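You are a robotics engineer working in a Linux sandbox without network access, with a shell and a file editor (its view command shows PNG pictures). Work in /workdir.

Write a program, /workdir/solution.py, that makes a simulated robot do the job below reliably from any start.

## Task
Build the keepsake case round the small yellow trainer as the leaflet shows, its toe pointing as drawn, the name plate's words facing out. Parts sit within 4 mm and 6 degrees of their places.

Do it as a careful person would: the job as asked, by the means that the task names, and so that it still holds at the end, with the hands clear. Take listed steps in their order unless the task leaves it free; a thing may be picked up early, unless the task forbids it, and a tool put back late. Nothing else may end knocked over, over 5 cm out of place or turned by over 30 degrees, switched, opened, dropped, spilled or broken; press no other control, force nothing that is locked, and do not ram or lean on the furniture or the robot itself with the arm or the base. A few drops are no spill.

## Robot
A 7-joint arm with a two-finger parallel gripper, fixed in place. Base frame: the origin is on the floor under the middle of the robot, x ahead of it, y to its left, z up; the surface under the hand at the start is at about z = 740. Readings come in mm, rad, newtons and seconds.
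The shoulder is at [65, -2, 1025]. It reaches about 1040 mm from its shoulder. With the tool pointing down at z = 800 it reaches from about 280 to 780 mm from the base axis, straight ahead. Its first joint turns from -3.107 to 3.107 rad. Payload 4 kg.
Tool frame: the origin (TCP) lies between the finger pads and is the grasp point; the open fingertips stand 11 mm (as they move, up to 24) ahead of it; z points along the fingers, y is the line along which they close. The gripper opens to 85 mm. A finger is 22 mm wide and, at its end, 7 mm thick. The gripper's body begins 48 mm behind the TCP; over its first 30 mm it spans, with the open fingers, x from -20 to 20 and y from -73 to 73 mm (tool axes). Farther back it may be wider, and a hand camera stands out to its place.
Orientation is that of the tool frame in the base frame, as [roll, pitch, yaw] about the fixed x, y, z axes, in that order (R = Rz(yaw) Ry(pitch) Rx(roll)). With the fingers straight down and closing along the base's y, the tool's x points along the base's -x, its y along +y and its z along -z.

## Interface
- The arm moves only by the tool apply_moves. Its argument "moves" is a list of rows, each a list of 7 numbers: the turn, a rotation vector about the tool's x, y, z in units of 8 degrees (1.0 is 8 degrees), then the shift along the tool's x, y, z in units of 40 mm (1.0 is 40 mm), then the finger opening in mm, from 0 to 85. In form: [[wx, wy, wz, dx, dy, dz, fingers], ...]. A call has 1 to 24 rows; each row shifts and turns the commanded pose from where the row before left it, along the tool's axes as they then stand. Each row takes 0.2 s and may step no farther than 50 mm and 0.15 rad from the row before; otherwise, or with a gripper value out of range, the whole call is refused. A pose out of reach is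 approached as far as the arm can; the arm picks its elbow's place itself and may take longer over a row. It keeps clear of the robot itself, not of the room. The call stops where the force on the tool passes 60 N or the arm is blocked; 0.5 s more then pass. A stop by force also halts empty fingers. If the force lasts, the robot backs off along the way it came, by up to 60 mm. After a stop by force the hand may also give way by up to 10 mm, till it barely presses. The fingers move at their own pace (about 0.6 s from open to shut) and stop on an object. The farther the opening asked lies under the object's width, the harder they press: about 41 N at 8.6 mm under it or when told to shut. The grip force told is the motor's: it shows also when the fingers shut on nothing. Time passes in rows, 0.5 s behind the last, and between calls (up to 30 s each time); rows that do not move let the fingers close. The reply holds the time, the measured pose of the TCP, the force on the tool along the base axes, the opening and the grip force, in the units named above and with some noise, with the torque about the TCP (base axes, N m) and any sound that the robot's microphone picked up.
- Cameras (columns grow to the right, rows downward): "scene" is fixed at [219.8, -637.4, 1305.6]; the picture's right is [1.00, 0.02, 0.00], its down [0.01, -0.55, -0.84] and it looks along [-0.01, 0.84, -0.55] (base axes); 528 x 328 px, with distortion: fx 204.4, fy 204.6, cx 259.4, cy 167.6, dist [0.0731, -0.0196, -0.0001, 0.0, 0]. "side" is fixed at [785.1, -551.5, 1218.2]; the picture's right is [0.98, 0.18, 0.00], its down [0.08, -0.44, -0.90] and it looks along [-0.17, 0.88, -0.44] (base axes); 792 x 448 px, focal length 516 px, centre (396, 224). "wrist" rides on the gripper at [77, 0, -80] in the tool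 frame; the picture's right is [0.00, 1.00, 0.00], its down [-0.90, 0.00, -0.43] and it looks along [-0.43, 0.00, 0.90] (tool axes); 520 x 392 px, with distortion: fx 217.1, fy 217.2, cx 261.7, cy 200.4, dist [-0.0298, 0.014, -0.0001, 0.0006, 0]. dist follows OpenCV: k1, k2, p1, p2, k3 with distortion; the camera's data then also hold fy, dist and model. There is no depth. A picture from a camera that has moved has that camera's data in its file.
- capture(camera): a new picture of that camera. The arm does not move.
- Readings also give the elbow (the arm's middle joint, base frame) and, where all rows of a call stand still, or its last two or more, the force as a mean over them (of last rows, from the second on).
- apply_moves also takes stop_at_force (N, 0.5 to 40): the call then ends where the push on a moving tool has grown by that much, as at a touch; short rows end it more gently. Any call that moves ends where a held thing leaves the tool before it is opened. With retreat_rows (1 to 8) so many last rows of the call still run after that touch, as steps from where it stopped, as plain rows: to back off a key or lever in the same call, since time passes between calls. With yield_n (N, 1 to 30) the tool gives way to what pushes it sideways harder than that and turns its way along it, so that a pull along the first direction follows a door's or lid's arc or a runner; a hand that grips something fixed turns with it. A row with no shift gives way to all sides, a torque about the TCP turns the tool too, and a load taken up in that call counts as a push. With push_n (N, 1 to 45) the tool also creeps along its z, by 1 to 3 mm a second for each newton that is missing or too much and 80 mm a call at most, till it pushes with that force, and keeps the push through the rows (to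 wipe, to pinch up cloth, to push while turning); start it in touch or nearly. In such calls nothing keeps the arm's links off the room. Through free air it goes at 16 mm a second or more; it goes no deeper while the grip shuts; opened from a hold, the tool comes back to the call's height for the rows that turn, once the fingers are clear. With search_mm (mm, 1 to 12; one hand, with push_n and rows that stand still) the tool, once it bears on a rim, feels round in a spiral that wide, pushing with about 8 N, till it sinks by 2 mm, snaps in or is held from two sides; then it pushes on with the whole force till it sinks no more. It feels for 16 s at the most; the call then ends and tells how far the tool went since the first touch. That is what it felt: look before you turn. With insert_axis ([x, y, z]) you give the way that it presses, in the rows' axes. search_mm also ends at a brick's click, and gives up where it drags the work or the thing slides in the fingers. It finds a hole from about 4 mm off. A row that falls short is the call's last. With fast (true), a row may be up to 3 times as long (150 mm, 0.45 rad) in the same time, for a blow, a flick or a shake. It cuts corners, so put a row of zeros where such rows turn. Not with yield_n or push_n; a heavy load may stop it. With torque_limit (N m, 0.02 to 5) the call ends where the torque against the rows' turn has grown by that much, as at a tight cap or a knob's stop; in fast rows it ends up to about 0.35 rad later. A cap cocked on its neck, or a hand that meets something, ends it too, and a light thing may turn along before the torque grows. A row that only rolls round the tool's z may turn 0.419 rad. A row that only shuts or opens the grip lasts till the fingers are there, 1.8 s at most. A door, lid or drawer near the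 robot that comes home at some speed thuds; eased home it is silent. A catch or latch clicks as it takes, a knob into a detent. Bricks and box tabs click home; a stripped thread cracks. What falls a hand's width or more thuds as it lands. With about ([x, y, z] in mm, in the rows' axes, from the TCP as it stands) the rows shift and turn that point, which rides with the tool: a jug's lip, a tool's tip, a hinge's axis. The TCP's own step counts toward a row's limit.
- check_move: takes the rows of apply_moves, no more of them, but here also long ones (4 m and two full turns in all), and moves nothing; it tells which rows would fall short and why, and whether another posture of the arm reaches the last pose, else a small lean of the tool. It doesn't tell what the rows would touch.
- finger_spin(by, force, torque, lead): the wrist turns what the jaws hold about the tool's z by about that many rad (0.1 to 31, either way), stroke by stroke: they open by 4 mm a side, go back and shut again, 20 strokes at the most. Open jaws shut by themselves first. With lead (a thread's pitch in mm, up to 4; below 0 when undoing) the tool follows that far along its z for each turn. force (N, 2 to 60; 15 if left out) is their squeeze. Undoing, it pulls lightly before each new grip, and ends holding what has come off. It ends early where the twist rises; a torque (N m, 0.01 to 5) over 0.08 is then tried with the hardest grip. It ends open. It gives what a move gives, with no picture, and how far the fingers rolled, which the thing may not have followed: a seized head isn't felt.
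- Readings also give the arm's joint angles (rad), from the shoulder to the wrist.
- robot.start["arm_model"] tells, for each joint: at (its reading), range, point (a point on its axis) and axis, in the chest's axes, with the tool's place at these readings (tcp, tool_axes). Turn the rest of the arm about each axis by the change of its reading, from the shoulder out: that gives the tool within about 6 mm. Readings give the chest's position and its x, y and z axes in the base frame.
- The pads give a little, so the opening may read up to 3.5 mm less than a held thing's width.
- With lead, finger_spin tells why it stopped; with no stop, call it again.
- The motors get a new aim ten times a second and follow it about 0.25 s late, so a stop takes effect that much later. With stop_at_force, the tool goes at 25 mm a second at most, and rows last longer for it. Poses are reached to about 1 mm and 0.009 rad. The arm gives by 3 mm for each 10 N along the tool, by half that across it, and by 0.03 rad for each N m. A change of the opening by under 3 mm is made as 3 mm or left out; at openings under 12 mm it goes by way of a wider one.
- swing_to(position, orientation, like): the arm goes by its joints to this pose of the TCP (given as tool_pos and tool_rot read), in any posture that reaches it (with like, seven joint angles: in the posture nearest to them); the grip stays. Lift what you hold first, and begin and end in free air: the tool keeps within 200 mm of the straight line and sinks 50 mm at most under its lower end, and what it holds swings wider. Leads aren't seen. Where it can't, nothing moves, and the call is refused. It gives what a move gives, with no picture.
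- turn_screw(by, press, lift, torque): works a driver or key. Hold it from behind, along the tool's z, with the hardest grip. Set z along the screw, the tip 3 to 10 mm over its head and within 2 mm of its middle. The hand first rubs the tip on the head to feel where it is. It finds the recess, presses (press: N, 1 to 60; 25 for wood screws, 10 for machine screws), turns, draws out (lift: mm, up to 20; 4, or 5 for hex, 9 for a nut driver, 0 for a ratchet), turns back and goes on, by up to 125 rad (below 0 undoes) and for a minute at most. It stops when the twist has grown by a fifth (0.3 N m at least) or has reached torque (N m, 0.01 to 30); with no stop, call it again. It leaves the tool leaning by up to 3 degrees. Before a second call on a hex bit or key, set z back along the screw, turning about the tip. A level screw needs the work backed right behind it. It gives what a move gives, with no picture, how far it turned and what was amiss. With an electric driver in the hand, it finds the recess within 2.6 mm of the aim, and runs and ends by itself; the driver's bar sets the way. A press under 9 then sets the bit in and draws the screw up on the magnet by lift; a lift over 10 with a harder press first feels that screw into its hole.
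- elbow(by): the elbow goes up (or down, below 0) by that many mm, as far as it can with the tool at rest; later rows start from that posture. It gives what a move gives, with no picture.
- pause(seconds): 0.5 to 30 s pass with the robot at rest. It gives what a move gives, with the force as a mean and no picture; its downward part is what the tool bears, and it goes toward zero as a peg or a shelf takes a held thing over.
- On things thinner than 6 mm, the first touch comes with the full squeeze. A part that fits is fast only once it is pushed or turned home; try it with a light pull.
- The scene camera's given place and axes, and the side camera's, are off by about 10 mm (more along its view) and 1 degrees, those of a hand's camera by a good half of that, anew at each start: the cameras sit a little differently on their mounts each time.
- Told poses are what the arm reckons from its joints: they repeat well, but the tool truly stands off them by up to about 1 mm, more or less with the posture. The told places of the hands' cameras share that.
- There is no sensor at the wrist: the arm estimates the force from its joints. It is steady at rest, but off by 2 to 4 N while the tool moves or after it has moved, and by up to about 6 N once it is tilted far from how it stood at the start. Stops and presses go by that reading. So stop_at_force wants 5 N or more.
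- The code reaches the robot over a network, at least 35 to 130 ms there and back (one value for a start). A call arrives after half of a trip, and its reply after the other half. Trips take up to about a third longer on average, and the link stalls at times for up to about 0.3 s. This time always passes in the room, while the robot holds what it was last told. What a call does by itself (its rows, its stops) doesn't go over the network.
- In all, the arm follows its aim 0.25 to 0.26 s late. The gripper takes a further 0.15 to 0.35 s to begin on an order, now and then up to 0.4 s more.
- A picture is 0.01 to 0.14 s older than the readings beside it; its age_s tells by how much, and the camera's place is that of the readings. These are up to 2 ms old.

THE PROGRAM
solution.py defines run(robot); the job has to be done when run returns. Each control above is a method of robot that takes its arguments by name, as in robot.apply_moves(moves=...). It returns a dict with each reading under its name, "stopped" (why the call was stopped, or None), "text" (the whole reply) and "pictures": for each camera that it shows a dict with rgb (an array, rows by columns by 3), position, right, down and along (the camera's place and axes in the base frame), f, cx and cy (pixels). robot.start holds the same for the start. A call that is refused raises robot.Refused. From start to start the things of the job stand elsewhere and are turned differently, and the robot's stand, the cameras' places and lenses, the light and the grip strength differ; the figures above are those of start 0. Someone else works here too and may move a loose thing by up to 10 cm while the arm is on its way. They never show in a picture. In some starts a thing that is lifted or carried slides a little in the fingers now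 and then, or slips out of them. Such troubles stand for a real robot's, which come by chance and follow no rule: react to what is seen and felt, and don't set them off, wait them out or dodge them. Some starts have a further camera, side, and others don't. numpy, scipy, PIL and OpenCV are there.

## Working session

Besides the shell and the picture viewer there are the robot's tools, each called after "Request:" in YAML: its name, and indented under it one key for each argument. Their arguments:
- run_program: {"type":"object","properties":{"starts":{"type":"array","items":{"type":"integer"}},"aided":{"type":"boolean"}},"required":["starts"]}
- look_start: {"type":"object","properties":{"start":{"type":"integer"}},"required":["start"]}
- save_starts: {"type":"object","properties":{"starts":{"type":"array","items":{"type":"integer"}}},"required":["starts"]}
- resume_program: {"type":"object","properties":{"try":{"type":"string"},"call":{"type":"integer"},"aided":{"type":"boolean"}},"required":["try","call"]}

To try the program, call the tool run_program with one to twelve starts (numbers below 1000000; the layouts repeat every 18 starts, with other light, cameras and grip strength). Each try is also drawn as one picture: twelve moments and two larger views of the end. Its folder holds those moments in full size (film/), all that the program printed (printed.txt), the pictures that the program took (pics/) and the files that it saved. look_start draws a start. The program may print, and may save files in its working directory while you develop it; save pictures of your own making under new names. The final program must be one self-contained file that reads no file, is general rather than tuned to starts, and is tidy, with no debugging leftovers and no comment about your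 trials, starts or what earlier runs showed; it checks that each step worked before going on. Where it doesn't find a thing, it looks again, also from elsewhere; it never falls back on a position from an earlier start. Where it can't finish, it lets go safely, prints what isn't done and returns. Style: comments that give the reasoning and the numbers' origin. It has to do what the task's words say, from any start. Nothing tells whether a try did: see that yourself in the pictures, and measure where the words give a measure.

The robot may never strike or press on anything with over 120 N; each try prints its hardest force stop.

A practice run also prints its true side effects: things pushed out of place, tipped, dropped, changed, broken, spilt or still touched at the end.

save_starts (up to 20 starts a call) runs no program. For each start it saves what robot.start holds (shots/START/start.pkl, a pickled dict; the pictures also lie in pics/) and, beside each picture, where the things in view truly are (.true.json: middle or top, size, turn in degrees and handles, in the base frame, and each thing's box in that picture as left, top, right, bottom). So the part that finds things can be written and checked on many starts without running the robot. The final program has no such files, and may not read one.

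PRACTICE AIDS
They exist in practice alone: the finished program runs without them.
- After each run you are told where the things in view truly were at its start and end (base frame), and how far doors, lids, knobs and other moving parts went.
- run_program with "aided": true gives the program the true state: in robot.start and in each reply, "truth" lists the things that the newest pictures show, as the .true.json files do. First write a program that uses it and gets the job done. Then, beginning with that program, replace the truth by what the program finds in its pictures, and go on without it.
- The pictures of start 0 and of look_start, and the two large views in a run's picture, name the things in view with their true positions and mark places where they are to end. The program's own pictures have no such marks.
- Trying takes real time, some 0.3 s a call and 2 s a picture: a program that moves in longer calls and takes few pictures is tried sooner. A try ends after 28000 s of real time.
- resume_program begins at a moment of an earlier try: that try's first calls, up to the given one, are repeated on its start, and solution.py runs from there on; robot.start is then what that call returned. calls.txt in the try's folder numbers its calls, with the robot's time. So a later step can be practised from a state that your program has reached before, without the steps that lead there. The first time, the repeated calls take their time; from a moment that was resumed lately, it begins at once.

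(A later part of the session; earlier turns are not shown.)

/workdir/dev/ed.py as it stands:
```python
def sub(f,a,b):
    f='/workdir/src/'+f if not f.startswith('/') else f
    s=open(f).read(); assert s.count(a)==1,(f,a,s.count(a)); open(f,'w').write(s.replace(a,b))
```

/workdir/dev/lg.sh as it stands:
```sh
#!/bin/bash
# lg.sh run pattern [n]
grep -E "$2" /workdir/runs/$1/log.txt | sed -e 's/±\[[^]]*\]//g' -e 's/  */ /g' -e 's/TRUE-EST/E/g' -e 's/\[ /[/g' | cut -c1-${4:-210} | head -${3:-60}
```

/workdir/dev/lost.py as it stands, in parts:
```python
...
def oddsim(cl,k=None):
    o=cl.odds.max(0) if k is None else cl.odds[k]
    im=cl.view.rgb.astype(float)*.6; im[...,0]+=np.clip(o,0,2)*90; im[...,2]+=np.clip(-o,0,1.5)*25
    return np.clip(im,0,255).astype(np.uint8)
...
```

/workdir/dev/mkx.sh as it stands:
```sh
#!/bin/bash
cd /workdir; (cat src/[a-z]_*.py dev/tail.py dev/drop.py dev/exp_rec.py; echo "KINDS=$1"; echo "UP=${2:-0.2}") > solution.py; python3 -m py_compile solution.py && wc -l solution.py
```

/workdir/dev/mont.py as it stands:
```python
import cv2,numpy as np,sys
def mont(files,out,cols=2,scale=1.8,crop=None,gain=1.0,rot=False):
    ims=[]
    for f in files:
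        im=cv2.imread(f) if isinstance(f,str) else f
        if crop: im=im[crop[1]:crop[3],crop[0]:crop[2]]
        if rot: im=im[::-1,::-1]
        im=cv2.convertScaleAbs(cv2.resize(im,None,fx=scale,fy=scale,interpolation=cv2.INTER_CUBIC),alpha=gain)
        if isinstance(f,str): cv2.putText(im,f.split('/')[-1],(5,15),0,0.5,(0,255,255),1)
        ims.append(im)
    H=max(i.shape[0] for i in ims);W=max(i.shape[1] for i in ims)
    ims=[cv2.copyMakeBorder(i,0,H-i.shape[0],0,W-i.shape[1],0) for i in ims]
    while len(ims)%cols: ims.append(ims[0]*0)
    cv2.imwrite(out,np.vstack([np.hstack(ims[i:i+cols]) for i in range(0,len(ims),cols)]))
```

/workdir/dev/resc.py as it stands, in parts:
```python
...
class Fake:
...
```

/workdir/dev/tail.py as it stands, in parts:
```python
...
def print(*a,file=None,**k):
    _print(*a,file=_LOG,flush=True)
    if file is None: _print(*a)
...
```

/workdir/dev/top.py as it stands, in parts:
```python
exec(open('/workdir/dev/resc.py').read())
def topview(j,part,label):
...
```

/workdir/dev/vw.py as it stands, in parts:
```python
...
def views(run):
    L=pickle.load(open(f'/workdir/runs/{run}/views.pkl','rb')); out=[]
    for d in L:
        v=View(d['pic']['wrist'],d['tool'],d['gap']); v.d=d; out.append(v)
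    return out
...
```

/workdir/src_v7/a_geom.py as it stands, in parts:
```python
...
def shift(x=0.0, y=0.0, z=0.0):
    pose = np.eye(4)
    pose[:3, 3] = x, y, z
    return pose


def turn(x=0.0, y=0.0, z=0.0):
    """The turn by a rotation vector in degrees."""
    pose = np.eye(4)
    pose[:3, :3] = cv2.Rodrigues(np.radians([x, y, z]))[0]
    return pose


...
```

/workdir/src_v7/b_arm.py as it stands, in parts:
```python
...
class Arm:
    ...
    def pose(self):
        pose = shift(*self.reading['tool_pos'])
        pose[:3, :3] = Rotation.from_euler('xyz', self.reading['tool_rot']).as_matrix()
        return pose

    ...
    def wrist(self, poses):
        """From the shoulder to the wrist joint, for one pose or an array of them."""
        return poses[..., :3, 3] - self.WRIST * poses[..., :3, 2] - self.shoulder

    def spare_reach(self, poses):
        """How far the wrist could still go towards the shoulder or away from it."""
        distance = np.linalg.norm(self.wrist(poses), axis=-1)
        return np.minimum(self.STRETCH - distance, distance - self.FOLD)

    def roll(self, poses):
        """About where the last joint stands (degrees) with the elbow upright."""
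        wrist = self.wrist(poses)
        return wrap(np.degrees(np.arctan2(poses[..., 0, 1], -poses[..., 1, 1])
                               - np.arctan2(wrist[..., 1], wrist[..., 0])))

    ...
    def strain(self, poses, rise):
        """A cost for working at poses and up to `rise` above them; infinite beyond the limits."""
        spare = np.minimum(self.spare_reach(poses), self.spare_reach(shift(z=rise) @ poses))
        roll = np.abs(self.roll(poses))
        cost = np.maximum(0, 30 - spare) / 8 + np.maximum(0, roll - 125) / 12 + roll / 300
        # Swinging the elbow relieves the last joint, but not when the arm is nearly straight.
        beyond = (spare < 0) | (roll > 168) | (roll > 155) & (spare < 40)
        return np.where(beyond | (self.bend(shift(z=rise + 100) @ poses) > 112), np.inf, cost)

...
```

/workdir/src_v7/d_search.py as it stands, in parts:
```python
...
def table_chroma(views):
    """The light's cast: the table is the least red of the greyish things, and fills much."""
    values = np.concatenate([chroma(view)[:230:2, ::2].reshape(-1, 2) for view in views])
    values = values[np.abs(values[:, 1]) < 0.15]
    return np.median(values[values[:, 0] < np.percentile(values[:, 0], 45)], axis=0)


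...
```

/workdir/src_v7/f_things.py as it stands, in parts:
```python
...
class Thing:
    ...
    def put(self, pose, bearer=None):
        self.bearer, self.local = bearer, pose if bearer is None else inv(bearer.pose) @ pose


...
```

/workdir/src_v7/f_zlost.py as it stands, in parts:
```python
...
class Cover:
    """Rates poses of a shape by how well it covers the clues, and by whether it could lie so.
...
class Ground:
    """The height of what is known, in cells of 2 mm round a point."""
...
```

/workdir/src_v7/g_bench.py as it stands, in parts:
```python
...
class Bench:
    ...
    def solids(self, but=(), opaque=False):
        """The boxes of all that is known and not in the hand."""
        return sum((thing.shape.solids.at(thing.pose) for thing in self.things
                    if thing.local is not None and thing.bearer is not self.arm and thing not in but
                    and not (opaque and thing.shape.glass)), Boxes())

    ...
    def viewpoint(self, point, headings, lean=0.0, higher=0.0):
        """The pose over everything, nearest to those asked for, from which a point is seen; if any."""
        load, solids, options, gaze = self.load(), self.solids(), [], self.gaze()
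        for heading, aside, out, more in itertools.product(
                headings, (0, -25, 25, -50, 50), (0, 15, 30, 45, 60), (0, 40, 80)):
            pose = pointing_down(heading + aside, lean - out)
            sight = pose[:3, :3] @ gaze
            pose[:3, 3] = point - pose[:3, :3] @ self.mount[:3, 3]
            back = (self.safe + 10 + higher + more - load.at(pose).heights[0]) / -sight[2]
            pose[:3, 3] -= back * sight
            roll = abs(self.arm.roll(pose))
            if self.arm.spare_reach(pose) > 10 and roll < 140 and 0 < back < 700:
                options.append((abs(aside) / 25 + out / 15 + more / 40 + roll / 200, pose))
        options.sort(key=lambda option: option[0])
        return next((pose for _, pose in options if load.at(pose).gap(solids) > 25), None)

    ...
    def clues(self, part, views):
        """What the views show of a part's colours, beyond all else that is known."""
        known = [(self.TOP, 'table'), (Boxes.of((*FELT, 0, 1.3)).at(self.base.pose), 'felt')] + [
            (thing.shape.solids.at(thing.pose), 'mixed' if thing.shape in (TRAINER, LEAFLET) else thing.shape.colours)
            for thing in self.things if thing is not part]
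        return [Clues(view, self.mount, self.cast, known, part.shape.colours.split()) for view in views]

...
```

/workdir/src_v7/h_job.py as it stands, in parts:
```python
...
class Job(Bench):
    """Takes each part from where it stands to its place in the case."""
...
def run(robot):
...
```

```bash
cd /workdir; grep -H -A3 "slipped:" runs/0{16,22,23,24}_*/log.txt | grep -E "slipped:|TRUTH NEW" | sed -e 's/runs.//; s/.log.txt//; s/  */ /g; s/was .*//' | cut -c1-170
```

```text
016_start36: 246.6 v20 slipped: right post [704.73 82.52 946.74 0.09 0.06 -46.51] [704.91 82.65 867.34 0. 0. -46.37]
016_start38: 106.1 v10 slipped: back wall [368.4 551.98 939.23 0.09 0.03 40.79] [368.78 552.09 868.33 0. 0. 40.57]
016_start43: 113.3 v10 slipped: back wall [ 630.28 301.98 1015.78 -0.21 0.26 -127.48] [352.94 561.13 867.78 0. 0. 43.87]
016_start45: 112.4 v10 slipped: back wall [ 478.85 232.77 1017.75 -0.11 0.24 -131.99] [230.07 481.09 867.95 0. 0. 41.96]
016_start46: 224.0 v20 slipped: right post [397.32 283.26 958.62 -0.12 0.03 -61.7 ] [636.02 91.71 867.42 0. 0. -42.01]
022_start48: 113.0 v10 slipped: back wall [ 449.87 353.42 1018.15 0.27 -0.08 48.13] [246.32 567.11 867.65 0. 0. 44.93]
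022_start48- TRUTH NEW case back wall [407.0, 419.0, 754.0] 50.0 90 
023_start58: 829.3 v62 slipped: lid [747.22 218.15 942.99 2.14 0.54 30.71] [822.61 72.62 782.41 2.9 0.68 42.13]
023_start58- TRUTH NEW oak case lid [757.0, 208.0, 775.0] -147.0 7 
023_start60: 347.5 v31 slipped: left pane [ 421.08 310.51 1001.54 -0.09 -0.01 18.62] [368.1 371.98 848.54 0. 0. 45.46]
023_start60- TRUTH NEW short pane [405.0, 288.0, 746.0] 37.0 95 
023_start62: 467.2 v44 slipped: long pane [418.5 479.63 924.32 -0.13 -0.21 55.92] [417.7 478.95 849.12 0. 0. 55.77]
023_start62- TRUTH NEW long pane [417.0, 484.0, 799.0] 56.0 5 
023_start62: 572.4 v53 slipped: name plate [688.36 12.05 810.75 0.04 0.09 -45.9 ] [687.98 12.03 779.15 0. 0. -46. ]
023_start62- TRUTH NEW name plate [685.0, 14.0, 764.0] -46.0 0 
024_start75: 197.3 v18 slipped: left post [ 677.77 212.51 1016.3 0.12 -0.26 -65.96] [686.77 67.06 867.09 0. 0. -36.69]
024_start75: 874.0 v70 slipped: name plate [680.89 7.02 860.79 0.08 -0.12 -35.8 ] [680.53 7.03 779.09 0. 0. -35.75]
024_start76: 482.9 v45 slipped: long pane [ 513.7 416.59 1004.45 -0.27 -0.25 29.34] [405.38 553.83 849.05 0. 0. 42.02]
```

```bash
cd /workdir; sed -i "s|f='/workdir/src/'+f if not f.startswith('/') else f|f='/workdir/src/'+f+'.py'*(not f.endswith('.py')) if not f.startswith('/') else f|" dev/ed.py; python3 /tmp/e.py && bash dev/mkx.sh "[['back wall','left post','right post']]" 0.1
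```

```text
2117 solution.py
```

Request:
run_program:
  starts: [1,3,5,9,11,13,22,26]
  aided: true

```text
start 1: the program ran to its end; ended at 180 s after 103 calls; force stops 0; side effects: none; picture: runs/027_start1/film.png
truly, at the start (base frame, mm): oak case base middle [448.0, 219.0, 750.0], turned 22.0 degrees; case back wall middle [228.0, 447.0, 809.0], turned 49.0 degrees; grooved post middle [543.0, -5.0, 809.0], turned -37.0 degrees; grooved post middle [591.0, -41.0, 809.0], turned -37.0 degrees; small yellow trainer middle [646.0, 81.0, 785.0], turned 53.0 degrees; short pane middle [286.0, 303.0, 799.0], turned 49.0 degrees; short pane middle [378.0, 408.0, 799.0], turned 49.0 degrees; long pane middle [279.0, 402.0, 799.0], turned 49.0 degrees; name plate middle [535.0, -65.0, 764.0], turned -37.0 degrees; oak case lid middle [805.0, -52.0, 767.0], turned 11.0 degrees; pane rack middle [281.0, 400.0, 753.0], turned -41.0 degrees; leaflet middle [665.0, 410.0, 873.0], turned -47.0 degrees; case lid board middle [672.0, -8.0, 752.0], turned -37.0 degrees
truly, at the end (base frame, mm): oak case base middle [448.0, 219.0, 750.0], turned 22.0 degrees; case back wall middle [414.0, 339.0, 791.0], turned 29.0 degrees; grooved post middle [543.0, -5.0, 809.0], turned -37.0 degrees; grooved post middle [591.0, -41.0, 809.0], turned -37.0 degrees; small yellow trainer middle [646.0, 81.0, 785.0], turned 53.0 degrees; short pane middle [284.0, 304.0, 799.0], turned 49.0 degrees; short pane middle [378.0, 408.0, 799.0], turned 49.0 degrees; long pane middle [279.0, 402.0, 799.0], turned 49.0 degrees; name plate middle [535.0, -65.0, 764.0], turned -37.0 degrees; oak case lid middle [805.0, -52.0, 767.0], turned 11.0 degrees; pane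 rack middle [281.0, 400.0, 753.0], turned -41.0 degrees
DROP back wall 0.92
slipped back wall
Trouble with the back wall: the back wall slipped out of the fingers.
Trouble with the back wall: the arm was stopped on its way (it found no way there; nothing moved).
Trouble with the back wall: the arm was stopped on its way (it found no way there; nothing moved).
Trouble with the back wall: the arm was stopped on its way (it found no way there; nothing moved).
Trouble with the back wall: the arm was stopped on its way (it found no way there; nothing moved).
Trouble with the back wall: the arm was stopped on its way (it found no way there; nothing moved).
Trouble with the back wall: the arm was stopped on its way (it found no way there; nothing moved).
STUCK back wall the back wall could not be put in
cpu 32

start 3: the program ran to its end; ended at 545 s after 236 calls; force stops 0; side effects: none; picture: runs/027_start3/film.png
truly, at the start (base frame, mm): oak case base middle [609.0, 335.0, 750.0], turned -133.0 degrees; case back wall middle [354.0, 511.0, 809.0], turned 58.0 degrees; grooved post middle [687.0, 67.0, 809.0], turned -36.0 degrees; grooved post middle [736.0, 32.0, 809.0], turned -36.0 degrees; small yellow trainer middle [789.0, 154.0, 785.0], turned 54.0 degrees; short pane middle [435.0, 379.0, 799.0], turned 58.0 degrees; short pane middle [509.0, 498.0, 799.0], turned 58.0 degrees; long pane middle [412.0, 475.0, 799.0], turned 58.0 degrees; name plate middle [680.0, 7.0, 764.0], turned -36.0 degrees; oak case lid middle [915.0, 2.0, 767.0], turned -156.0 degrees; pane rack middle [414.0, 474.0, 753.0], turned -32.0 degrees
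truly, at the end (base frame, mm): oak case base middle [588.0, 323.0, 750.0], turned -115.0 degrees; case back wall middle [642.0, 298.0, 804.0], turned -115.0 degrees; grooved post middle [725.0, 140.0, 758.0], turned -33.0 degrees; grooved post middle [504.0, 237.0, 804.0], turned -25.0 degrees; small yellow trainer middle [789.0, 154.0, 785.0], turned 54.0 degrees; short pane middle [435.0, 379.0, 799.0], turned 58.0 degrees; short pane middle [509.0, 498.0, 799.0], turned 58.0 degrees; long pane middle [412.0, 475.0, 799.0], turned 58.0 degrees; name plate middle [680.0, 7.0, 764.0], turned -36.0 degrees; oak case lid middle [915.0, 2.0, 767.0], turned -156.0 degrees; pane rack middle [414.0, 474.0, 753.0], turned -32.0 degrees; leaflet middle [873.0, 459.0, 873.0], turned -50.0 degrees; case lid board middle [816.0, 67.0, 752.0], turned -36.0 degrees
DROP back wall 0.72
slipped back wall
Trouble with the back wall: the back wall slipped out of the fingers.
IN back wall
DROP left post 0.11
slipped left post
Trouble with the left post: the left post slipped out of the fingers.
STUCK left post no grip on the left post is both within reach and clear
DROP right post -0.48
slipped right post
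Trouble with the right post: the right post slipped out of the fingers.
IN right post
cpu 109

start 5: the program ran to its end; ended at 201 s after 122 calls; force stops 0; side effects: none; picture: runs/027_start5/film.png
truly, at the start (base frame, mm): oak case base middle [474.0, 343.0, 750.0], turned 147.0 degrees; case back wall middle [258.0, 625.0, 809.0], turned 50.0 degrees; grooved post middle [608.0, 188.0, 809.0], turned -42.0 degrees; grooved post middle [652.0, 148.0, 809.0], turned -42.0 degrees; small yellow trainer middle [718.0, 263.0, 785.0], turned 48.0 degrees; short pane middle [318.0, 482.0, 799.0], turned 50.0 degrees; short pane middle [408.0, 589.0, 799.0], turned 50.0 degrees; long pane middle [310.0, 581.0, 799.0], turned 50.0 degrees; name plate middle [594.0, 129.0, 764.0], turned -42.0 degrees; oak case lid middle [806.0, 49.0, 767.0], turned -100.0 degrees; case lid board middle [736.0, 173.0, 752.0], turned -42.0 degrees
truly, at the end (base frame, mm): oak case base middle [474.0, 343.0, 750.0], turned 147.0 degrees; case back wall middle [427.0, 403.0, 813.0], turned 119.0 degrees; grooved post middle [608.0, 188.0, 809.0], turned -42.0 degrees; grooved post middle [652.0, 148.0, 809.0], turned -42.0 degrees; small yellow trainer middle [718.0, 263.0, 785.0], turned 48.0 degrees; short pane middle [318.0, 482.0, 799.0], turned 50.0 degrees; short pane middle [408.0, 589.0, 799.0], turned 50.0 degrees; long pane middle [310.0, 581.0, 799.0], turned 50.0 degrees; name plate middle [594.0, 129.0, 764.0], turned -42.0 degrees; oak case lid middle [806.0, 49.0, 767.0], turned -100.0 degrees; pane rack middle [311.0, 580.0, 753.0], turned -40.0 degrees
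DROP back wall 0.73
slipped back wall
Trouble with the back wall: the back wall slipped out of the fingers.
Trouble with the back wall: the arm was stopped on its way (it found no way there; nothing moved).
Trouble with the back wall: the arm was stopped on its way (it found no way there; nothing moved).
Trouble with the back wall: the arm was stopped on its way (it found no way there; nothing moved).
Trouble with the back wall: the arm was stopped on its way (it found no way there; nothing moved).
Trouble with the back wall: the arm was stopped on its way (it found no way there; nothing moved).
Trouble with the back wall: the arm was stopped on its way (it found no way there; nothing moved).
STUCK back wall the back wall could not be put in
cpu 32

start 9: the program ran to its end; ended at 746 s after 298 calls; force stops 0; side effects: none; picture: runs/027_start9/film.png
truly, at the start (base frame, mm): oak case base middle [434.0, 272.0, 750.0], turned -132.0 degrees; case back wall middle [231.0, 480.0, 809.0], turned 42.0 degrees; grooved post middle [539.0, 14.0, 809.0], turned -38.0 degrees; grooved post middle [586.0, -22.0, 809.0], turned -38.0 degrees; small yellow trainer middle [643.0, 98.0, 785.0], turned 52.0 degrees; short pane middle [271.0, 331.0, 799.0], turned 42.0 degrees; short pane middle [375.0, 424.0, 799.0], turned 42.0 degrees; long pane middle [276.0, 430.0, 799.0], turned 42.0 degrees; name plate middle [530.0, -46.0, 764.0], turned -38.0 degrees; oak case lid middle [777.0, -58.0, 767.0], turned -33.0 degrees; case lid board middle [668.0, 10.0, 752.0], turned -38.0 degrees; leaflet middle [701.0, 394.0, 873.0], turned -44.0 degrees
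truly, at the end (base frame, mm): oak case base middle [434.0, 272.0, 750.0], turned -132.0 degrees; case back wall middle [479.0, 232.0, 804.0], turned -132.0 degrees; grooved post middle [481.0, 383.0, 804.0], turned -132.0 degrees; grooved post middle [329.0, 215.0, 804.0], turned -42.0 degrees; small yellow trainer middle [671.0, 89.0, 785.0], turned 53.0 degrees; short pane middle [271.0, 331.0, 799.0], turned 42.0 degrees; short pane middle [375.0, 424.0, 799.0], turned 42.0 degrees; long pane middle [276.0, 430.0, 799.0], turned 42.0 degrees; name plate middle [530.0, -46.0, 764.0], turned -38.0 degrees; oak case lid middle [777.0, -58.0, 767.0], turned -33.0 degrees; pane rack middle [277.0, 428.0, 753.0], turned -48.0 degrees; leaflet middle [701.0, 394.0, 873.0], turned -44.0 degrees; case lid board middle [668.0, 10.0, 752.0], turned -38.0 degrees
DROP back wall 0.85
slipped back wall
Trouble with the back wall: the back wall slipped out of the fingers.
IN back wall
DROP left post -0.26
slipped left post
Trouble with the left post: the left post slipped out of the fingers.
IN left post
DROP right post -0.82
slipped right post
Trouble with the right post: the right post slipped out of the fingers.
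IN right post
cpu 122

start 11: the program ran to its end; ended at 150 s after 98 calls; force stops 0; side effects: none; picture: runs/027_start11/film.png
truly, at the start (base frame, mm): oak case base middle [336.0, 259.0, 750.0], turned 46.0 degrees; case back wall middle [162.0, 521.0, 809.0], turned 43.0 degrees; grooved post middle [485.0, 66.0, 809.0], turned -43.0 degrees; grooved post middle [529.0, 25.0, 809.0], turned -43.0 degrees; small yellow trainer middle [596.0, 140.0, 785.0], turned 47.0 degrees; short pane middle [206.0, 373.0, 799.0], turned 43.0 degrees; short pane middle [308.0, 468.0, 799.0], turned 43.0 degrees; long pane middle [209.0, 472.0, 799.0], turned 43.0 degrees; name plate middle [471.0, 7.0, 764.0], turned -43.0 degrees; oak case lid middle [740.0, -17.0, 767.0], turned 147.0 degrees; pane rack middle [210.0, 470.0, 753.0], turned -47.0 degrees
truly, at the end (base frame, mm): oak case base middle [336.0, 259.0, 750.0], turned 46.0 degrees; case back wall middle [163.0, 525.0, 822.0], turned 43.0 degrees; grooved post middle [485.0, 66.0, 809.0], turned -43.0 degrees; grooved post middle [529.0, 25.0, 809.0], turned -43.0 degrees; small yellow trainer middle [596.0, 140.0, 785.0], turned 47.0 degrees; short pane middle [206.0, 373.0, 799.0], turned 43.0 degrees; short pane middle [308.0, 468.0, 799.0], turned 43.0 degrees; long pane middle [209.0, 472.0, 799.0], turned 43.0 degrees; name plate middle [471.0, 7.0, 764.0], turned -43.0 degrees; oak case lid middle [740.0, -17.0, 767.0], turned 147.0 degrees; pane rack middle [210.0, 470.0, 753.0], turned -47.0 degrees
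DROP back wall -0.8
slipped back wall
Trouble with the back wall: the back wall slipped out of the fingers.
Trouble with the back wall: the arm was stopped on its way (it found no way there; nothing moved).
Trouble with the back wall: the arm was stopped on its way (it found no way there; nothing moved).
Trouble with the back wall: the arm was stopped on its way (it found no way there; nothing moved).
Trouble with the back wall: the arm was stopped on its way (it found no way there; nothing moved).
Trouble with the back wall: the arm was stopped on its way (it found no way there; nothing moved).
Trouble with the back wall: the arm was stopped on its way (it found no way there; nothing moved).
STUCK back wall the back wall could not be put in
cpu 33

start 13: the program ran to its end; ended at 2558 s after 989 calls; force stops 0; side effects: none; picture: runs/027_start13/film.png
truly, at the start (base frame, mm): oak case base middle [461.0, 404.0, 750.0], turned -51.0 degrees; case back wall middle [231.0, 684.0, 809.0], turned 36.0 degrees; grooved post middle [548.0, 217.0, 809.0], turned -43.0 degrees; grooved post middle [592.0, 176.0, 809.0], turned -43.0 degrees; small yellow trainer middle [659.0, 291.0, 785.0], turned 47.0 degrees; short pane middle [255.0, 531.0, 799.0], turned 36.0 degrees; short pane middle [368.0, 613.0, 799.0], turned 36.0 degrees; long pane middle [271.0, 629.0, 799.0], turned 36.0 degrees; name plate middle [534.0, 158.0, 764.0], turned -43.0 degrees; oak case lid middle [819.0, 144.0, 764.0], turned -94.0 degrees; case lid board middle [676.0, 201.0, 752.0], turned -43.0 degrees; pane rack middle [272.0, 627.0, 753.0], turned -54.0 degrees
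truly, at the end (base frame, mm): oak case base middle [461.0, 404.0, 750.0], turned -51.0 degrees; case back wall middle [554.0, 526.0, 749.0], turned -51.0 degrees; grooved post middle [548.0, 217.0, 809.0], turned -43.0 degrees; grooved post middle [592.0, 176.0, 809.0], turned -43.0 degrees; small yellow trainer middle [659.0, 291.0, 785.0], turned 47.0 degrees; short pane middle [255.0, 531.0, 799.0], turned 36.0 degrees; short pane middle [368.0, 613.0, 799.0], turned 36.0 degrees; long pane middle [271.0, 629.0, 799.0], turned 36.0 degrees; name plate middle [534.0, 158.0, 764.0], turned -43.0 degrees; oak case lid middle [819.0, 144.0, 764.0], turned -94.0 degrees; leaflet middle [706.0, 627.0, 873.0], turned -54.0 degrees; case lid board middle [676.0, 201.0, 752.0], turned -43.0 degrees; pane rack middle [272.0, 627.0, 753.0], turned -54.0 degrees
DROP back wall 1.0
slipped back wall
Trouble with the back wall: the back wall slipped out of the fingers.
slipped back wall
Trouble with the back wall: the back wall slipped out of the fingers.
slipped back wall
Trouble with the back wall: the back wall slipped out of the fingers.
Trouble with the back wall: no grip on the back wall will do for its place.
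Trouble with the back wall: no grip on the back wall will do for its place.
Trouble with the back wall: no grip on the back wall will do for its place.
Trouble with the back wall: no grip on the back wall will do for its place.
STUCK back wall the back wall could not be put in
cpu 529

start 22: the program ran to its end; ended at 261 s after 90 calls; force stops 0; side effects: none; picture: runs/027_start22/film.png
truly, at the start (base frame, mm): oak case base middle [568.0, 385.0, 750.0], turned 44.0 degrees; case back wall middle [358.0, 606.0, 809.0], turned 42.0 degrees; grooved post middle [643.0, 194.0, 809.0], turned -38.0 degrees; grooved post middle [690.0, 158.0, 809.0], turned -38.0 degrees; small yellow trainer middle [747.0, 278.0, 785.0], turned 52.0 degrees; short pane middle [399.0, 457.0, 799.0], turned 42.0 degrees; short pane middle [503.0, 551.0, 799.0], turned 42.0 degrees; long pane middle [404.0, 556.0, 799.0], turned 42.0 degrees; name plate middle [634.0, 134.0, 764.0], turned -38.0 degrees; oak case lid middle [822.0, 73.0, 765.0], turned -138.0 degrees; pane rack middle [405.0, 555.0, 753.0], turned -48.0 degrees
truly, at the end (base frame, mm): oak case base middle [568.0, 385.0, 750.0], turned 44.0 degrees; case back wall middle [384.0, 568.0, 806.0], turned 42.0 degrees; grooved post middle [643.0, 194.0, 809.0], turned -38.0 degrees; grooved post middle [690.0, 158.0, 809.0], turned -38.0 degrees; small yellow trainer middle [747.0, 278.0, 785.0], turned 52.0 degrees; short pane middle [399.0, 457.0, 799.0], turned 42.0 degrees; short pane middle [503.0, 551.0, 799.0], turned 42.0 degrees; long pane middle [404.0, 556.0, 799.0], turned 42.0 degrees; name plate middle [634.0, 134.0, 764.0], turned -38.0 degrees; oak case lid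 middle [822.0, 73.0, 765.0], turned -138.0 degrees; leaflet middle [758.0, 636.0, 873.0], turned -43.0 degrees; pane rack middle [405.0, 555.0, 753.0], turned -48.0 degrees
DROP back wall 0.12
slipped back wall
Trouble with the back wall: the back wall slipped out of the fingers.
STUCK back wall the back wall is not to be found
cpu 90

start 26: the program ran to its end; ended at 642 s after 262 calls; force stops 0; side effects: kc post0 on the floor; picture: runs/027_start26/film.png
truly, at the start (base frame, mm): oak case base middle [607.0, 282.0, 750.0], turned 70.0 degrees; case back wall middle [360.0, 518.0, 809.0], turned 56.0 degrees; grooved post middle [705.0, 70.0, 809.0], turned -46.0 degrees; grooved post middle [747.0, 27.0, 809.0], turned -46.0 degrees; small yellow trainer middle [820.0, 138.0, 785.0], turned 44.0 degrees; short pane middle [434.0, 383.0, 799.0], turned 56.0 degrees; short pane middle [513.0, 498.0, 799.0], turned 56.0 degrees; long pane middle [416.0, 480.0, 799.0], turned 56.0 degrees; name plate middle [688.0, 12.0, 764.0], turned -46.0 degrees; oak case lid middle [952.0, -16.0, 767.0], turned -62.0 degrees; pane rack middle [418.0, 479.0, 753.0], turned -34.0 degrees
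truly, at the end (base frame, mm): oak case base middle [570.0, 263.0, 750.0], turned 71.0 degrees; case back wall middle [513.0, 283.0, 804.0], turned 71.0 degrees; grooved post middle [519.0, 158.0, 9.0], turned 133.0 degrees; grooved post middle [644.0, 356.0, 804.0], turned 161.0 degrees; small yellow trainer middle [820.0, 138.0, 785.0], turned 44.0 degrees; short pane middle [434.0, 382.0, 799.0], turned 56.0 degrees; short pane middle [513.0, 498.0, 799.0], turned 56.0 degrees; long pane middle [416.0, 480.0, 799.0], turned 56.0 degrees; name plate middle [688.0, 12.0, 764.0], turned -46.0 degrees; oak case lid middle [952.0, -16.0, 767.0], turned -62.0 degrees; pane rack middle [418.0, 479.0, 753.0], turned -34.0 degrees; case lid board middle [832.0, 47.0, 752.0], turned -46.0 degrees; leaflet middle [924.0, 417.0, 873.0], turned -31.0 degrees
DROP back wall -0.21
slipped back wall
Trouble with the back wall: the back wall slipped out of the fingers.
IN back wall
DROP left post 0.95
slipped left post
Trouble with the left post: the left post slipped out of the fingers.
STUCK left post the left post is not to be found
DROP right post 0.62
slipped right post
Trouble with the right post: the right post slipped out of the fingers.
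IN right post
cpu 137
```

```bash
cd /workdir; for s in 1 5 11; do echo == $s; bash dev/lg.sh 027_start$s "refused|TRUTH NEW case|slipped:" 8 200; done; for s in 3 13 22; do echo == $s; bash dev/lg.sh 027_start$s "DROP|sought|rest:|Trouble|refused|stopped=.*(blocked|60)|TRUTH NEW (case|groo)|STUCK|IN " 34 200 ; done
```

```text
== 1
 110.3 v10 slipped: back wall [424.96 275.11 1017.26 0.11 -0.1 22.12] [228.43 447.06 867.97 0. 0. 48.59]
 TRUTH NEW case back wall [414.0, 339.0, 791.0] 29.0 31 was [228.0, 447.0, 809.0] 49.0
 114.8 v11 refused: 3 [1.93 -0.34 0. 2.3 0.73 1.31 -1.87] [0.41, 0.768, 0.009, 0.838, -0.19, 1.834, -0.564] it found no way there; nothing moved
 117.7 v11 refused: 2 [1.93 -0.34 0. 2.3 0.73 1.31 -1.87] [1.145, 0.211, -0.023, 1.571, 0.272, 1.573, -1.22] it found no way there; nothing moved
 119.6 v11 refused: 1 [1.93 -0.34 0. 2.3 0.73 1.31 -1.87] [1.344, -0.065, -0.188, 1.932, 0.49, 1.435, -1.524] it found no way there; nothing moved
 121.3 v11 refused: 0 [1.93 -0.34 0. 2.3 0.73 1.31 -1.87] [1.655, -0.206, -0.075, 2.117, 0.607, 1.375, -1.695] it found no way there; nothing moved
 126.8 v12 refused: 3 [1.93 -0.34 0. 2.3 0.73 1.31 -1.87] [0.394, 0.773, -0.035, 0.827, -0.161, 1.838, -0.583] it found no way there; nothing moved
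 129.8 v12 refused: 2 [1.93 -0.34 0. 2.3 0.73 1.31 -1.87] [1.112, 0.22, -0.082, 1.56, 0.295, 1.583, -1.243] it found no way there; nothing moved
== 5
 113.0 v10 slipped: back wall [435.03 373.1 1025.04 0.02 0.04 126.34] [258.03 625.22 867.94 0. 0. 49.51]
 TRUTH NEW case back wall [427.0, 403.0, 813.0] 119.0 3 was [258.0, 625.0, 809.0] 50.0
 123.5 v11 refused: 3 [1.69 0.27 0. 1.87 0.75 1.22 -2.04] [0.75, 0.611, 0.026, 1.077, -0.072, 1.518, -0.719] it found no way there; nothing moved
 126.3 v11 refused: 2 [1.69 0.27 0. 1.87 0.75 1.22 -2.04] [1.22, 0.44, 0.01, 1.471, 0.337, 1.37, -1.382] it found no way there; nothing moved
 128.1 v11 refused: 1 [1.69 0.27 0. 1.87 0.75 1.22 -2.04] [1.459, 0.354, 0.007, 1.672, 0.543, 1.293, -1.712] it found no way there; nothing moved
 129.6 v11 refused: 0 [1.69 0.27 0. 1.87 0.75 1.22 -2.04] [1.567, 0.312, -0.009, 1.766, 0.644, 1.262, -1.878] it found no way there; nothing moved
 137.5 v12 refused: 3 [1.69 0.27 0. 1.87 0.75 1.22 -2.04] [0.724, 0.613, -0.023, 1.075, -0.047, 1.517, -0.744] it found no way there; nothing moved
 140.4 v12 refused: 2 [1.69 0.27 0. 1.87 0.75 1.22 -2.04] [1.21, 0.443, -0.012, 1.468, 0.351, 1.374, -1.393] it found no way there; nothing moved
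== 11
 108.0 v10 slipped: back wall [162.82 520.9 989.04 0.04 0.14 43.03] [162.94 521.45 867.84 0. 0. 43.16]
 TRUTH NEW case back wall [163.0, 525.0, 822.0] 43.0 0 was [162.0, 521.0, 809.0] 43.0
 111.8 v11 refused: 3 [2.2 -0.15 0. 2.33 0.88 0.88 -1.73] [1.328, 0.607, 0.0, 1.084, -0.061, 1.513, -0.73] it found no way there; nothing moved
 111.8 v11 refused: 2 [1.76 0.23 0. 1.71 0.41 1.2 -1.23] [1.328, 0.607, 0.0, 1.084, -0.061, 1.513, -0.73] it found no way there; nothing moved
 113.7 v11 refused: 1 [1.76 0.23 0. 1.71 0.41 1.2 -1.23] [1.545, 0.417, -0.005, 1.393, 0.178, 1.358, -0.984] it found no way there; nothing moved
 115.0 v11 refused: 0 [1.76 0.23 0. 1.71 0.41 1.2 -1.23] [1.646, 0.323, -0.009, 1.548, 0.291, 1.278, -1.105] it found no way there; nothing moved
 118.4 v12 refused: 3 [2.2 -0.15 0. 2.33 0.88 0.88 -1.73] [1.307, 0.607, -0.044, 1.082, -0.033, 1.513, -0.752] it found no way there; nothing moved
 118.4 v12 refused: 2 [1.75 0.23 -0.02 1.7 0.42 1.2 -1.24] [1.307, 0.607, -0.044, 1.082, -0.033, 1.513, -0.752] it found no way there; nothing moved
== 3
DROP back wall 0.72
Trouble with the back wall: the back wall slipped out of the fingers.
 TRUTH NEW case back wall [574.0, 389.0, 808.0] -81.0 5 was [354.0, 511.0, 809.0] 58.0
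 182.8 v18 sought: back wall {sup 0.92/0.82 n2604 d [0.1 -0. 0.3 0. -0.1 -0. ] E[-1.0 0.4 -0.4 yaw -0.4 tilt 5]} 0.20 [0.09 0. 1. ]
 TRUTH NEW case back wall [653.0, 294.0, 805.0] -133.0 0 was [653.0, 294.0, 836.0] -133.0
IN back wall
 TRUTH NEW case back wall [642.0, 298.0, 805.0] -115.0 0 was [653.0, 294.0, 805.0] -133.0
DROP left post 0.11
Trouble with the left post: the left post slipped out of the fingers.
 TRUTH NEW grooved post [725.0, 140.0, 758.0] -33.0 90 was [736.0, 32.0, 809.0] -36.0
 379.4 v35 sought: left post {sup 0.88/0.77 n1285 d [0. 0. -0. 0. 0. 0.1] E[-0.1 0.5 1.2 yaw 0.6 tilt 90]} 1.20 [0.03 -1. -0. ]
STUCK left post no grip on the left post is both within reach and clear
DROP right post -0.48
Trouble with the right post: the right post slipped out of the fingers.
 488.6 v46 sought: right post {sup 0.88/0.88 n995 d [-0. -0. 0.2 0. -0. 0.1] E[-0.3 0.6 -0.9 yaw 0.1 tilt 0]} 0.72 [-0. 0. 1.]
 TRUTH NEW grooved post [504.0, 237.0, 804.0] -25.0 0 was [505.0, 237.0, 836.0] -25.0
IN right post
== 13
DROP back wall 1.0
Trouble with the back wall: the back wall slipped out of the fingers.
 TRUTH NEW case back wall [528.0, 509.0, 758.0] -40.0 96 was [231.0, 684.0, 809.0] 36.0
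 185.0 v18 sought: back wall {sup 0.83/0.71 n3227 d [-0. -0. -0.1 -0. -0. -0. ] E[-0.2 -0.1 -1.2 yaw 0.2 tilt 96]} 0.87 [-0.02 -0.99 -0.11]
 185.0 v18 rest: back wall [599.2 562.08 749. -83.48 39.78 -39.78] [0. -1. 0.] 4 tilt 3.9 7.0
 TRUTH NEW case back wall [553.0, 526.0, 749.0] -51.0 90 was [528.0, 509.0, 758.0] -40.0
 316.9 v27 sought: back wall {sup 0.87/0.73 n3312 d [-0. 0. -0. -0. -0. 0.] E[-1.0 0.4 -1.3 yaw 0.2 tilt 90]} 0.89 [-0. -1. -0.01]
 316.9 v27 rest: back wall [599.26 561.85 749. -83.47 39.81 -39.81] [0. -1. 0.] 4 tilt 10.0 7.0
Trouble with the back wall: the back wall slipped out of the fingers.
 TRUTH NEW case back wall [560.0, 511.0, 749.0] -49.0 90 was [553.0, 526.0, 749.0] -51.0
 430.7 v36 sought: back wall {sup 0.89/0.76 n3243 d [0. -0. -0. -0. -0. 0.] E[-0.9 0.5 0.2 yaw -0.0 tilt 90]} 0.90 [-0. -1. -0.]
 430.7 v36 rest: back wall [599.36 561.24 749. -83.44 39.88 -39.88] [0. -1. 0.] 4 tilt 10.0 7.0
Trouble with the back wall: the back wall slipped out of the fingers.
 TRUTH NEW case back wall [569.0, 500.0, 749.0] -47.0 90 was [560.0, 511.0, 749.0] -49.0
 542.7 v45 sought: back wall {sup 0.87/0.75 n3387 d [0. -0. -0.1 0. -0. 0. ] E[-0.7 0.5 0.4 yaw -0.6 tilt 90]} 0.86 [-0. -1. -0.]
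 542.7 v45 rest: back wall [598.91 561.99 749. -83.48 39.78 -39.78] [0. -1. 0.] 4 tilt 10.0 7.0
 673.0 v54 sought: back wall {sup 0.87/0.71 n3336 d [-0. -0. -0. 0. -0. -0.] E[-0.4 0.5 -2.0 yaw 0.2 tilt 90]} 0.88 [-0. -1. -0.01]
 673.0 v54 rest: back wall [599.25 561.49 749. -83.45 39.85 -39.85] [0. -1. 0.] 4 tilt 10.0 7.0
 807.4 v63 sought: back wall {sup 0.86/0.68 n3328 d [0. -0. 0. 0. -0. 0.] E[-1.2 0.5 -1.6 yaw 0.3 tilt 90]} 0.90 [-0. -1. -0.01]
 807.4 v63 rest: back wall [599.25 561.3 749. -83.46 39.84 -39.84] [0. -1. 0.] 4 tilt 10.0 7.0
 937.6 v72 sought: back wall {sup 0.86/0.76 n3312 d [0. -0. 0. 0. 0. 0.] E[-1.0 0.3 -1.2 yaw 0.5 tilt 90]} 0.89 [-0. -1. -0.01]
 937.6 v72 rest: back wall [599.21 561.45 749. -83.45 39.86 -39.86] [0. -1. 0.] 4 tilt 10.0 7.0
Trouble with the back wall: no grip on the back wall will do for its place.
1068.5 v81 sought: back wall {sup 0.87/0.72 n3343 d [-0. -0. 0. -0. 0. -0.] E[-0.6 0.5 -1.0 yaw -0.4 tilt 90]} 0.88 [-0. -1. -0.]
1068.5 v81 rest: back wall [599.07 561.47 749. -83.45 39.85 -39.85] [0. -1. 0.] 4 tilt 10.0 7.0
 TRUTH NEW case back wall [552.0, 529.0, 749.0] -51.0 90 was [569.0, 500.0, 749.0] -47.0
1202.1 v90 sought: back wall {sup 0.88/0.71 n3348 d [-0. -0. 0.1 -0. -0. -0. ] E[-1.0 0.2 -1.5 yaw 0.3 tilt 90]} 0.88 [-0. -1. -0.01]
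1202.1 v90 rest: back wall [599.31 561.58 749. -83.46 39.82 -39.82] [0. -1. 0.] 4 tilt 10.0 7.0
1332.3 v99 sought: back wall {sup 0.87/0.69 n3338 d [-0. -0. 0. -0. -0. -0.] E[-0.6 0.4 -1.7 yaw 0.0 tilt 90]} 0.89 [-0. -1. -0.01]
1332.3 v99 rest: back wall [599.33 561.38 749. -83.45 39.87 -39.87] [0. -1. 0.] 4 tilt 10.0 7.0
1462.6 v108 sought: back wall {sup 0.85/0.72 n3321 d [0. 0. -0.1 0. 0. -0. ] E[-0.4 0.2 -1.0 yaw 0.1 tilt 90]} 0.92 [-0. -1. -0.]
1462.6 v108 rest: back wall [599.3 561.44 749. -83.44 39.88 -39.88] [0. -1. 0.] 4 tilt 10.0 7.0
Trouble with the back wall: no grip on the back wall will do for its place.
1594.8 v117 sought: back wall {sup 0.88/0.76 n3336 d [0. 0. -0. 0. 0. 0.] E[-0.3 0.1 -1.3 yaw 0.2 tilt 90]} 0.87 [-0. -1. -0.01]
== 22
DROP back wall 0.12
Trouble with the back wall: the back wall slipped out of the fingers.
 TRUTH NEW case back wall [384.0, 568.0, 806.0] 42.0 0 was [358.0, 606.0, 809.0] 42.0
 162.7 v16 sought: back wall {sup 0.24/0.00 n79 d [0.5 0.1 0.1 -0.7 -0. 0.1] E[493.1 -52.7 -89.4 yaw -1.8 tilt 0]} -0.02 [0.02 -1. 0.04]
 242.0 v22 sought: back wall {sup 0.00/0.00 n0 d [0. 0. 0. 0. 0. 0.] E[536.4 -58.0 89.4 yaw 23.0 tilt 0]} -0.01 [0. -1. -0.]
STUCK back wall the back wall is not to be found
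```

```bash
cd /workdir; cat > /tmp/e.py <<'E'
exec(open('/workdir/dev/ed.py').read())
sub('b_arm','''        """How far the wrist could still go towards the shoulder, away from it or towards the fence."""
        wrist, (outward, limit) = self.wrist(poses), self.fence
        distance = np.linalg.norm(wrist, axis=-1)
        return np.min([self.STRETCH - distance, distance - self.FOLD, limit - wrist @ outward], axis=0)
''','''        """How far the wrist could still go towards the shoulder or away from it."""
        distance = np.linalg.norm(self.wrist(poses), axis=-1)
        return np.minimum(self.STRETCH - distance, distance - self.FOLD)

    def barred(self, poses):
        """Whether the wrist is past the fence, or behind the shoulder, where the arm meets the robot's mast."""
        wrist, (outward, limit) = self.wrist(poses), self.fence
        return (wrist @ outward > limit) | (wrist[..., 0] < 0)
''')
sub('b_arm','''        beyond = (spare < 0) | (roll > 168)''','''        beyond = self.barred(poses) | (spare < 0) | (roll > 168)''')
sub('g_bench','''            if self.arm.spare_reach(pose) > 10 and roll < 140 and 0 < back < 700:''','''            if self.arm.spare_reach(pose) > 10 and roll < 140 and 0 < back < 700 and not self.arm.barred(pose):''')
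E
python3 /tmp/e.py; cat dev/off.py; cat dev/lost.py; sed -n 41,80p dev/vw.py; grep -n "def mont" -A8 dev/*.py | head -20; bash dev/lg.sh 027_start22 "v1[0-9]|v2[0-9]" 30 170
```

```text
import sys,pickle,glob,os,numpy as np,cv2,time
sys.path.insert(0,'/workdir'); sys.path.insert(0,'/workdir/dev')
np.set_printoptions(precision=2,suppress=True,linewidth=200)
exec(''.join(open(f).read() for f in sorted(glob.glob('/workdir/src/[a-z]_*.py'))))
from mont import mont
def pose_of(r):
    p=shift(*r['tool_pos']); p[:3,:3]=Rotation.from_euler('xyz',r['tool_rot']).as_matrix(); return p
def load(run):
    log=pickle.load(open(f'/workdir/runs/{run}/log.pkl','rb')); V={}; truth={}
    for k,r in log.items():
        if 'wrist' not in r['pictures']: continue
        V[k]=View(r['pictures']['wrist'],pose_of(r['last']),r['last']['finger_gap']); V[k].truth=r.get('truth')
    return V
import json
def truth(s):
    T={}
    for f in glob.glob(f'/workdir/shots/{s}/**/*.true.json',recursive=True):
        d=json.load(open(f)); d=d if isinstance(d,list) else d.get('things',d)
        for t in d:
            L=T.setdefault(t['name'],[])
            if not any(u['centre']==t['centre'] for u in L): L.append(t)
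    out={}
    P=lambda t,z: shift(t['centre'][0],t['centre'][1],z)@turn(z=t['yaw'])
    out['base']=P(T['oak case base'][0],760)@shift(y=10.6)
    out['wall']=P(T['case back wall'][0],867); out['rack']=out['wall']@shift(0,-70,-118)
    out['plate']=P(T['name plate'][0],779); out['board']=out['plate']@shift(75,128,-30)
    out['shoe']=P(T['small yellow trainer'][0],749); out['lid']=P(T['oak case lid'][0],T['oak case lid'][0]['centre'][2]+18)
    out['posts']=[P(t,867) for t in T['grooved post']]; out['shorts']=[P(t,849) for t in T['short pane']]; out['long']=P(T['long pane'][0],849)
    if 'leaflet' in T: out['leaflet']=P(T['leaflet'][0],740)
    return out
def draw(fit,scale=3,pad=25,only=None):
    ims=[]
    for i,tr in enumerate(fit.traces(1.5)):
        if only is not None and i not in only or len(tr.points)<3: continue
        off,there=tr.nearest(fit.LEAST); lo=np.maximum(tr.pixels.min(0)-pad,0).astype(int); hi=(tr.pixels.max(0)+pad).astype(int)
        im=cv2.convertScaleAbs(cv2.resize(tr.view.rgb[lo[1]:hi[1],lo[0]:hi[0],::-1],None,fx=scale,fy=scale,interpolation=cv2.INTER_CUBIC),alpha=1.25)
        for p,o,t in zip(tr.pixels,off,there):
            q=((p-lo+.5)*scale-.5).round().astype(int); cv2.circle(im,tuple(int(x) for x in q),1,(0,255,0) if t and abs(o)<.8 else (0,0,255),-1)
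        ims.append(im)
    return ims
def calib(V,T,keys=('cal','survey'),M=None,oth=Boxes()):
    vs=[v for k,v in V.items() if k.startswith(keys)]; M=M0 if M is None else M
    f=Fit(BASE.edges[:4],BASE.solids,T,oth,vs,M,T,(10,10,0,0,0,3),reaches=(24,16,10,6,3),mount_spread=(6,6,6,.7,.7,.7))
    f=Fit(BASE.edges,BASE.solids,f.pose,oth,vs,f.mount,f.pose,(10,10,0,0,0,3),mount_spread=(6,6,6,.7,.7,.7))
    return f,vs
_s=pickle.load(open('/workdir/shots/1/start.pkl','rb')); M0=told_mount(_s['pictures']['wrist'],pose_of(_s))
exec(open('/workdir/dev/vw.py').read())
import ast
def known_of(T):
    K=[(Bench.TOP,'table'),(Boxes.of((*FELT,0,1.3)).at(T['base']),'felt')]
    return K+[(SH[n].solids.at(p),'mixed' if n in('trainer','leaflet') else SH[n].colours) for n,p in T.items()]
def cases(pat):
    for r in sorted(glob.glob('/workdir/runs/'+pat)):
        r=os.path.basename(r); V=views(r); L=lines(r); out=[]
        for i,(k,t,x) in enumerate(L):
            if t=='far':
                name=x.split(' [')[0]; drop=np.array(x.split('[')[1].split(']')[0].split(),float)
                tr=ast.literal_eval(x[x.index('(['):]) if '([' in x else None
                nk=[kk for kk,tt,xx in L[i:] if tt=='near' and xx==name]
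                out.append(dict(run=r,name=name,drop=drop,truth=tr,far=V[k-3:k+1],near=V[nk[0]-3:nk[0]+1] if nk else None,cast=table_chroma(V[:4])))
        yield r,out
def report(c,pose):
    t=c['truth']; e=np.array(t[0])-carry(pose,_CENTRE[c['name']]); tilt=np.degrees(np.arccos(pose[2,2]))
    return 'e %s tilt %.0f/%d yaw %.0f/%d'%(np.round(e,1),tilt,t[2],yaw_of(pose),t[1])
def overlay(v,m,name,pose,half=110):
    im=v.rgb.copy(); c=v.pixels(carry(pose,SH[name].solids.middle[0]),m).astype(int); im=cv2.resize(im,None,fx=2,fy=2,interpolation=cv2.INTER_CUBIC)
    for a,b in carry(pose,SH[name].edges):
        P=(v.pixels(np.linspace(a,b,12),m)*2+.5).round().astype(int)
        for p in P: cv2.circle(im,tuple(int(x) for x in p),0,(0,255,0),-1)
    im=cv2.copyMakeBorder(im,600,600,600,600,0); x,y=np.clip(c*2+600,2*half,1500); return cv2.resize(im[y-2*half:y+2*half,x-2*half:x+2*half],(320,320),interpolation=cv2.INTER_AREA)
def oddsim(cl,k=None):
    o=cl.odds.max(0) if k is None else cl.odds[k]
    im=cl.view.rgb.astype(float)*.6; im[...,0]+=np.clip(o,0,2)*90; im[...,2]+=np.clip(-o,0,1.5)*25
    return np.clip(im,0,255).astype(np.uint8)
def note(*a): global LAST; LAST=a
def cached(c,key,T):
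    f='/tmp/cl/%s_%s_%s.pkl'%(c['run'],c['name'].replace(' ','_'),key); os.makedirs('/tmp/cl',exist_ok=True)
    if os.path.exists(f):
        out=[]
        for v,(o,d) in zip(c[key],pickle.load(open(f,'rb'))):
            k=Clues.__new__(Clues); k.view,k.mount,k.odds,k.depth=v,v.d['mount'],o.astype(np.float32),d.astype(np.float32); k.eye=v.eye(k.mount); out.append(k)
        return out
    cl=[Clues(v,v.d['mount'],c['cast'],known_of(T),SH[c['name']].colours.split()) for v in c[key]]
    pickle.dump([(k.odds.astype(np.float16),np.minimum(k.depth,6e4).astype(np.float16)) for k in cl],open(f,'wb')); return cl
dev/mont.py:2:def mont(files,out,cols=2,scale=1.8,crop=None,gain=1.0,rot=False):
dev/mont.py-3-    ims=[]
dev/mont.py-4-    for f in files:
dev/mont.py-5-        im=cv2.imread(f) if isinstance(f,str) else f
dev/mont.py-6-        if crop: im=im[crop[1]:crop[3],crop[0]:crop[2]]
dev/mont.py-7-        if rot: im=im[::-1,::-1]
dev/mont.py-8-        im=cv2.convertScaleAbs(cv2.resize(im,None,fx=scale,fy=scale,interpolation=cv2.INTER_CUBIC),alpha=gain)
dev/mont.py-9-        if isinstance(f,str): cv2.putText(im,f.split('/')[-1],(5,15),0,0.5,(0,255,255),1)
dev/mont.py-10-        ims.append(im)
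 98.9 v10 gripped: back wall 4.0 {sup 0.87/0.80 n110 d [0.6 -0.1 0.7 0. -2.5 0.1] E[0.6 -0.2 0.3 yaw 0.2 tilt 0]} believed E[-0.2 -0.1 -0.4 yaw 0.1 tilt 0]
 101.0 v10 plan: back wall 0.8 1 1 [0. 0. -12.03 180. 0. 0. ]
 105.0 v10 slipped: back wall [412.3 548.51 1018.4 0.27 0.04 42.51] [357.98 607.05 868. 0. 0. 42.1 ]
 134.0 v14 review: base {sup 0.98/0.98 n848 d [-0.4 -0.3 -0. 0. 0. -0. ] E[0.7 0.3 -0.5 yaw 0.1 tilt 0]}
 134.0 v14 review: board {sup 0.96/0.94 n102 d [0.3 -0.6 -0.1 0. 0. -0. ] }
 134.0 v14 review: rack {sup 0.93/0.89 n280 d [-0.4 -1. -0.3 0. 0. -0. ] E[0.4 0.5 -0.2 yaw -0.1 tilt 0]}
 134.0 v14 review: trainer {sup 0.85/0.80 n149 d [-0.3 -0.8 -0.5 0. 0. 0. ] E[0.3 -0.6 -0.3 yaw -0.3 tilt 0]}
 134.0 v14 review: lid {sup 0.00/0.00 n0 d [0. 0. 0. 0. 0. 0.] E[0.1 -0.4 -0.1 yaw -0.3 tilt 4]}
 162.7 v16 ways: [0.13 0.09 0.01 0. ]
 162.7 v16 sought: back wall {sup 0.24/0.00 n79 d [0.5 0.1 0.1 -0.7 -0. 0.1] E[493.1 -52.7 -89.4 yaw -1.8 tilt 0]} -0.02 [0.02 -1. 0.04]
 202.3 v20 review: base {sup 0.97/0.95 n1898 d [0. -0. 0. 0. 0. 0.] E[0.7 0.3 -0.5 yaw 0.1 tilt 0]}
 202.3 v20 review: board {sup 0.98/0.96 n263 d [0.2 0.1 -0. 0. 0. 0.1] }
 202.3 v20 review: rack {sup 0.92/0.92 n787 d [0. 0.1 0.1 0. 0. 0. ] E[0.4 0.4 -0.3 yaw -0.1 tilt 0]}
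 202.3 v20 review: trainer {sup 0.88/0.82 n288 d [0.4 -0.7 -0.7 0. 0. 0.2] E[-0.2 0.1 0.4 yaw -0.5 tilt 0]}
 202.3 v20 review: lid {sup 1.00/1.00 n56 d [0.1 -0.7 -0.8 0. -0. 0.1] E[0.0 0.3 0.7 yaw -0.4 tilt 4]}
 242.0 v22 ways: [-0.04 -0.04 -0.04 -0.04]
 242.0 v22 sought: back wall {sup 0.00/0.00 n0 d [0. 0. 0. 0. 0. 0.] E[536.4 -58.0 89.4 yaw 23.0 tilt 0]} -0.01 [0. -1. -0.]
```

```bash
cd /workdir; cat > dev/sk.py <<'E'
exec(open('/workdir/dev/lost.py').read())
exec(open('/workdir/dev/resc.py').read())
def rebuilt(run,k,name):
    V=views(run); d=V[k].d; j=Job(Fake(int(run.split('start')[1]))); j.mount=d['mount']; j.cast=table_chroma(V[:4])
    for t in j.things: t.put(d['things'][t.name])
    for p in j.parts:
        if p.name==name: part=p; p.astray=p.doubtful=True; p.taken_from=(p.holder.pose@p.home,p.holder) if p.holder else (p.pose,None)
        elif any(np.abs(j.base.pose@q-p.pose).max()<3 for q in p.places): p.put(p.pose,j.base); p.place=p.places[0]
        elif p.holder and np.abs(p.holder.pose@p.home-p.pose).max()<5: p.put(p.pose,p.holder)
    j.mind_the_room()
    return j,part,V
E
cat > /tmp/s.py <<'E'
exec(open('/workdir/dev/sk.py').read())
j,part,V=rebuilt('027_start22',14,'back wall')
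cl=j.clues(part,V[11:15]); mont([oddsim(c)[...,::-1] for c in cl],'/tmp/m.png',cols=2,scale=1)
g=Ground(j.solids([part]),part.pose[:3,3]); true=shift(384,568,863.5)@turn(z=42)
for fine,strict in ((7,.2),(10,.5),(20,1)):
    print(Cover(part.shape,cl,g,fine,strict)(np.array([true,true@turn(z=180),part.pose])))
E
python3 /tmp/s.py
```

```text
[ 0.   -0.04 -0.41]
[-0.09 -0.16 -0.87]
[-0.12 -0.31 -1.69]
```

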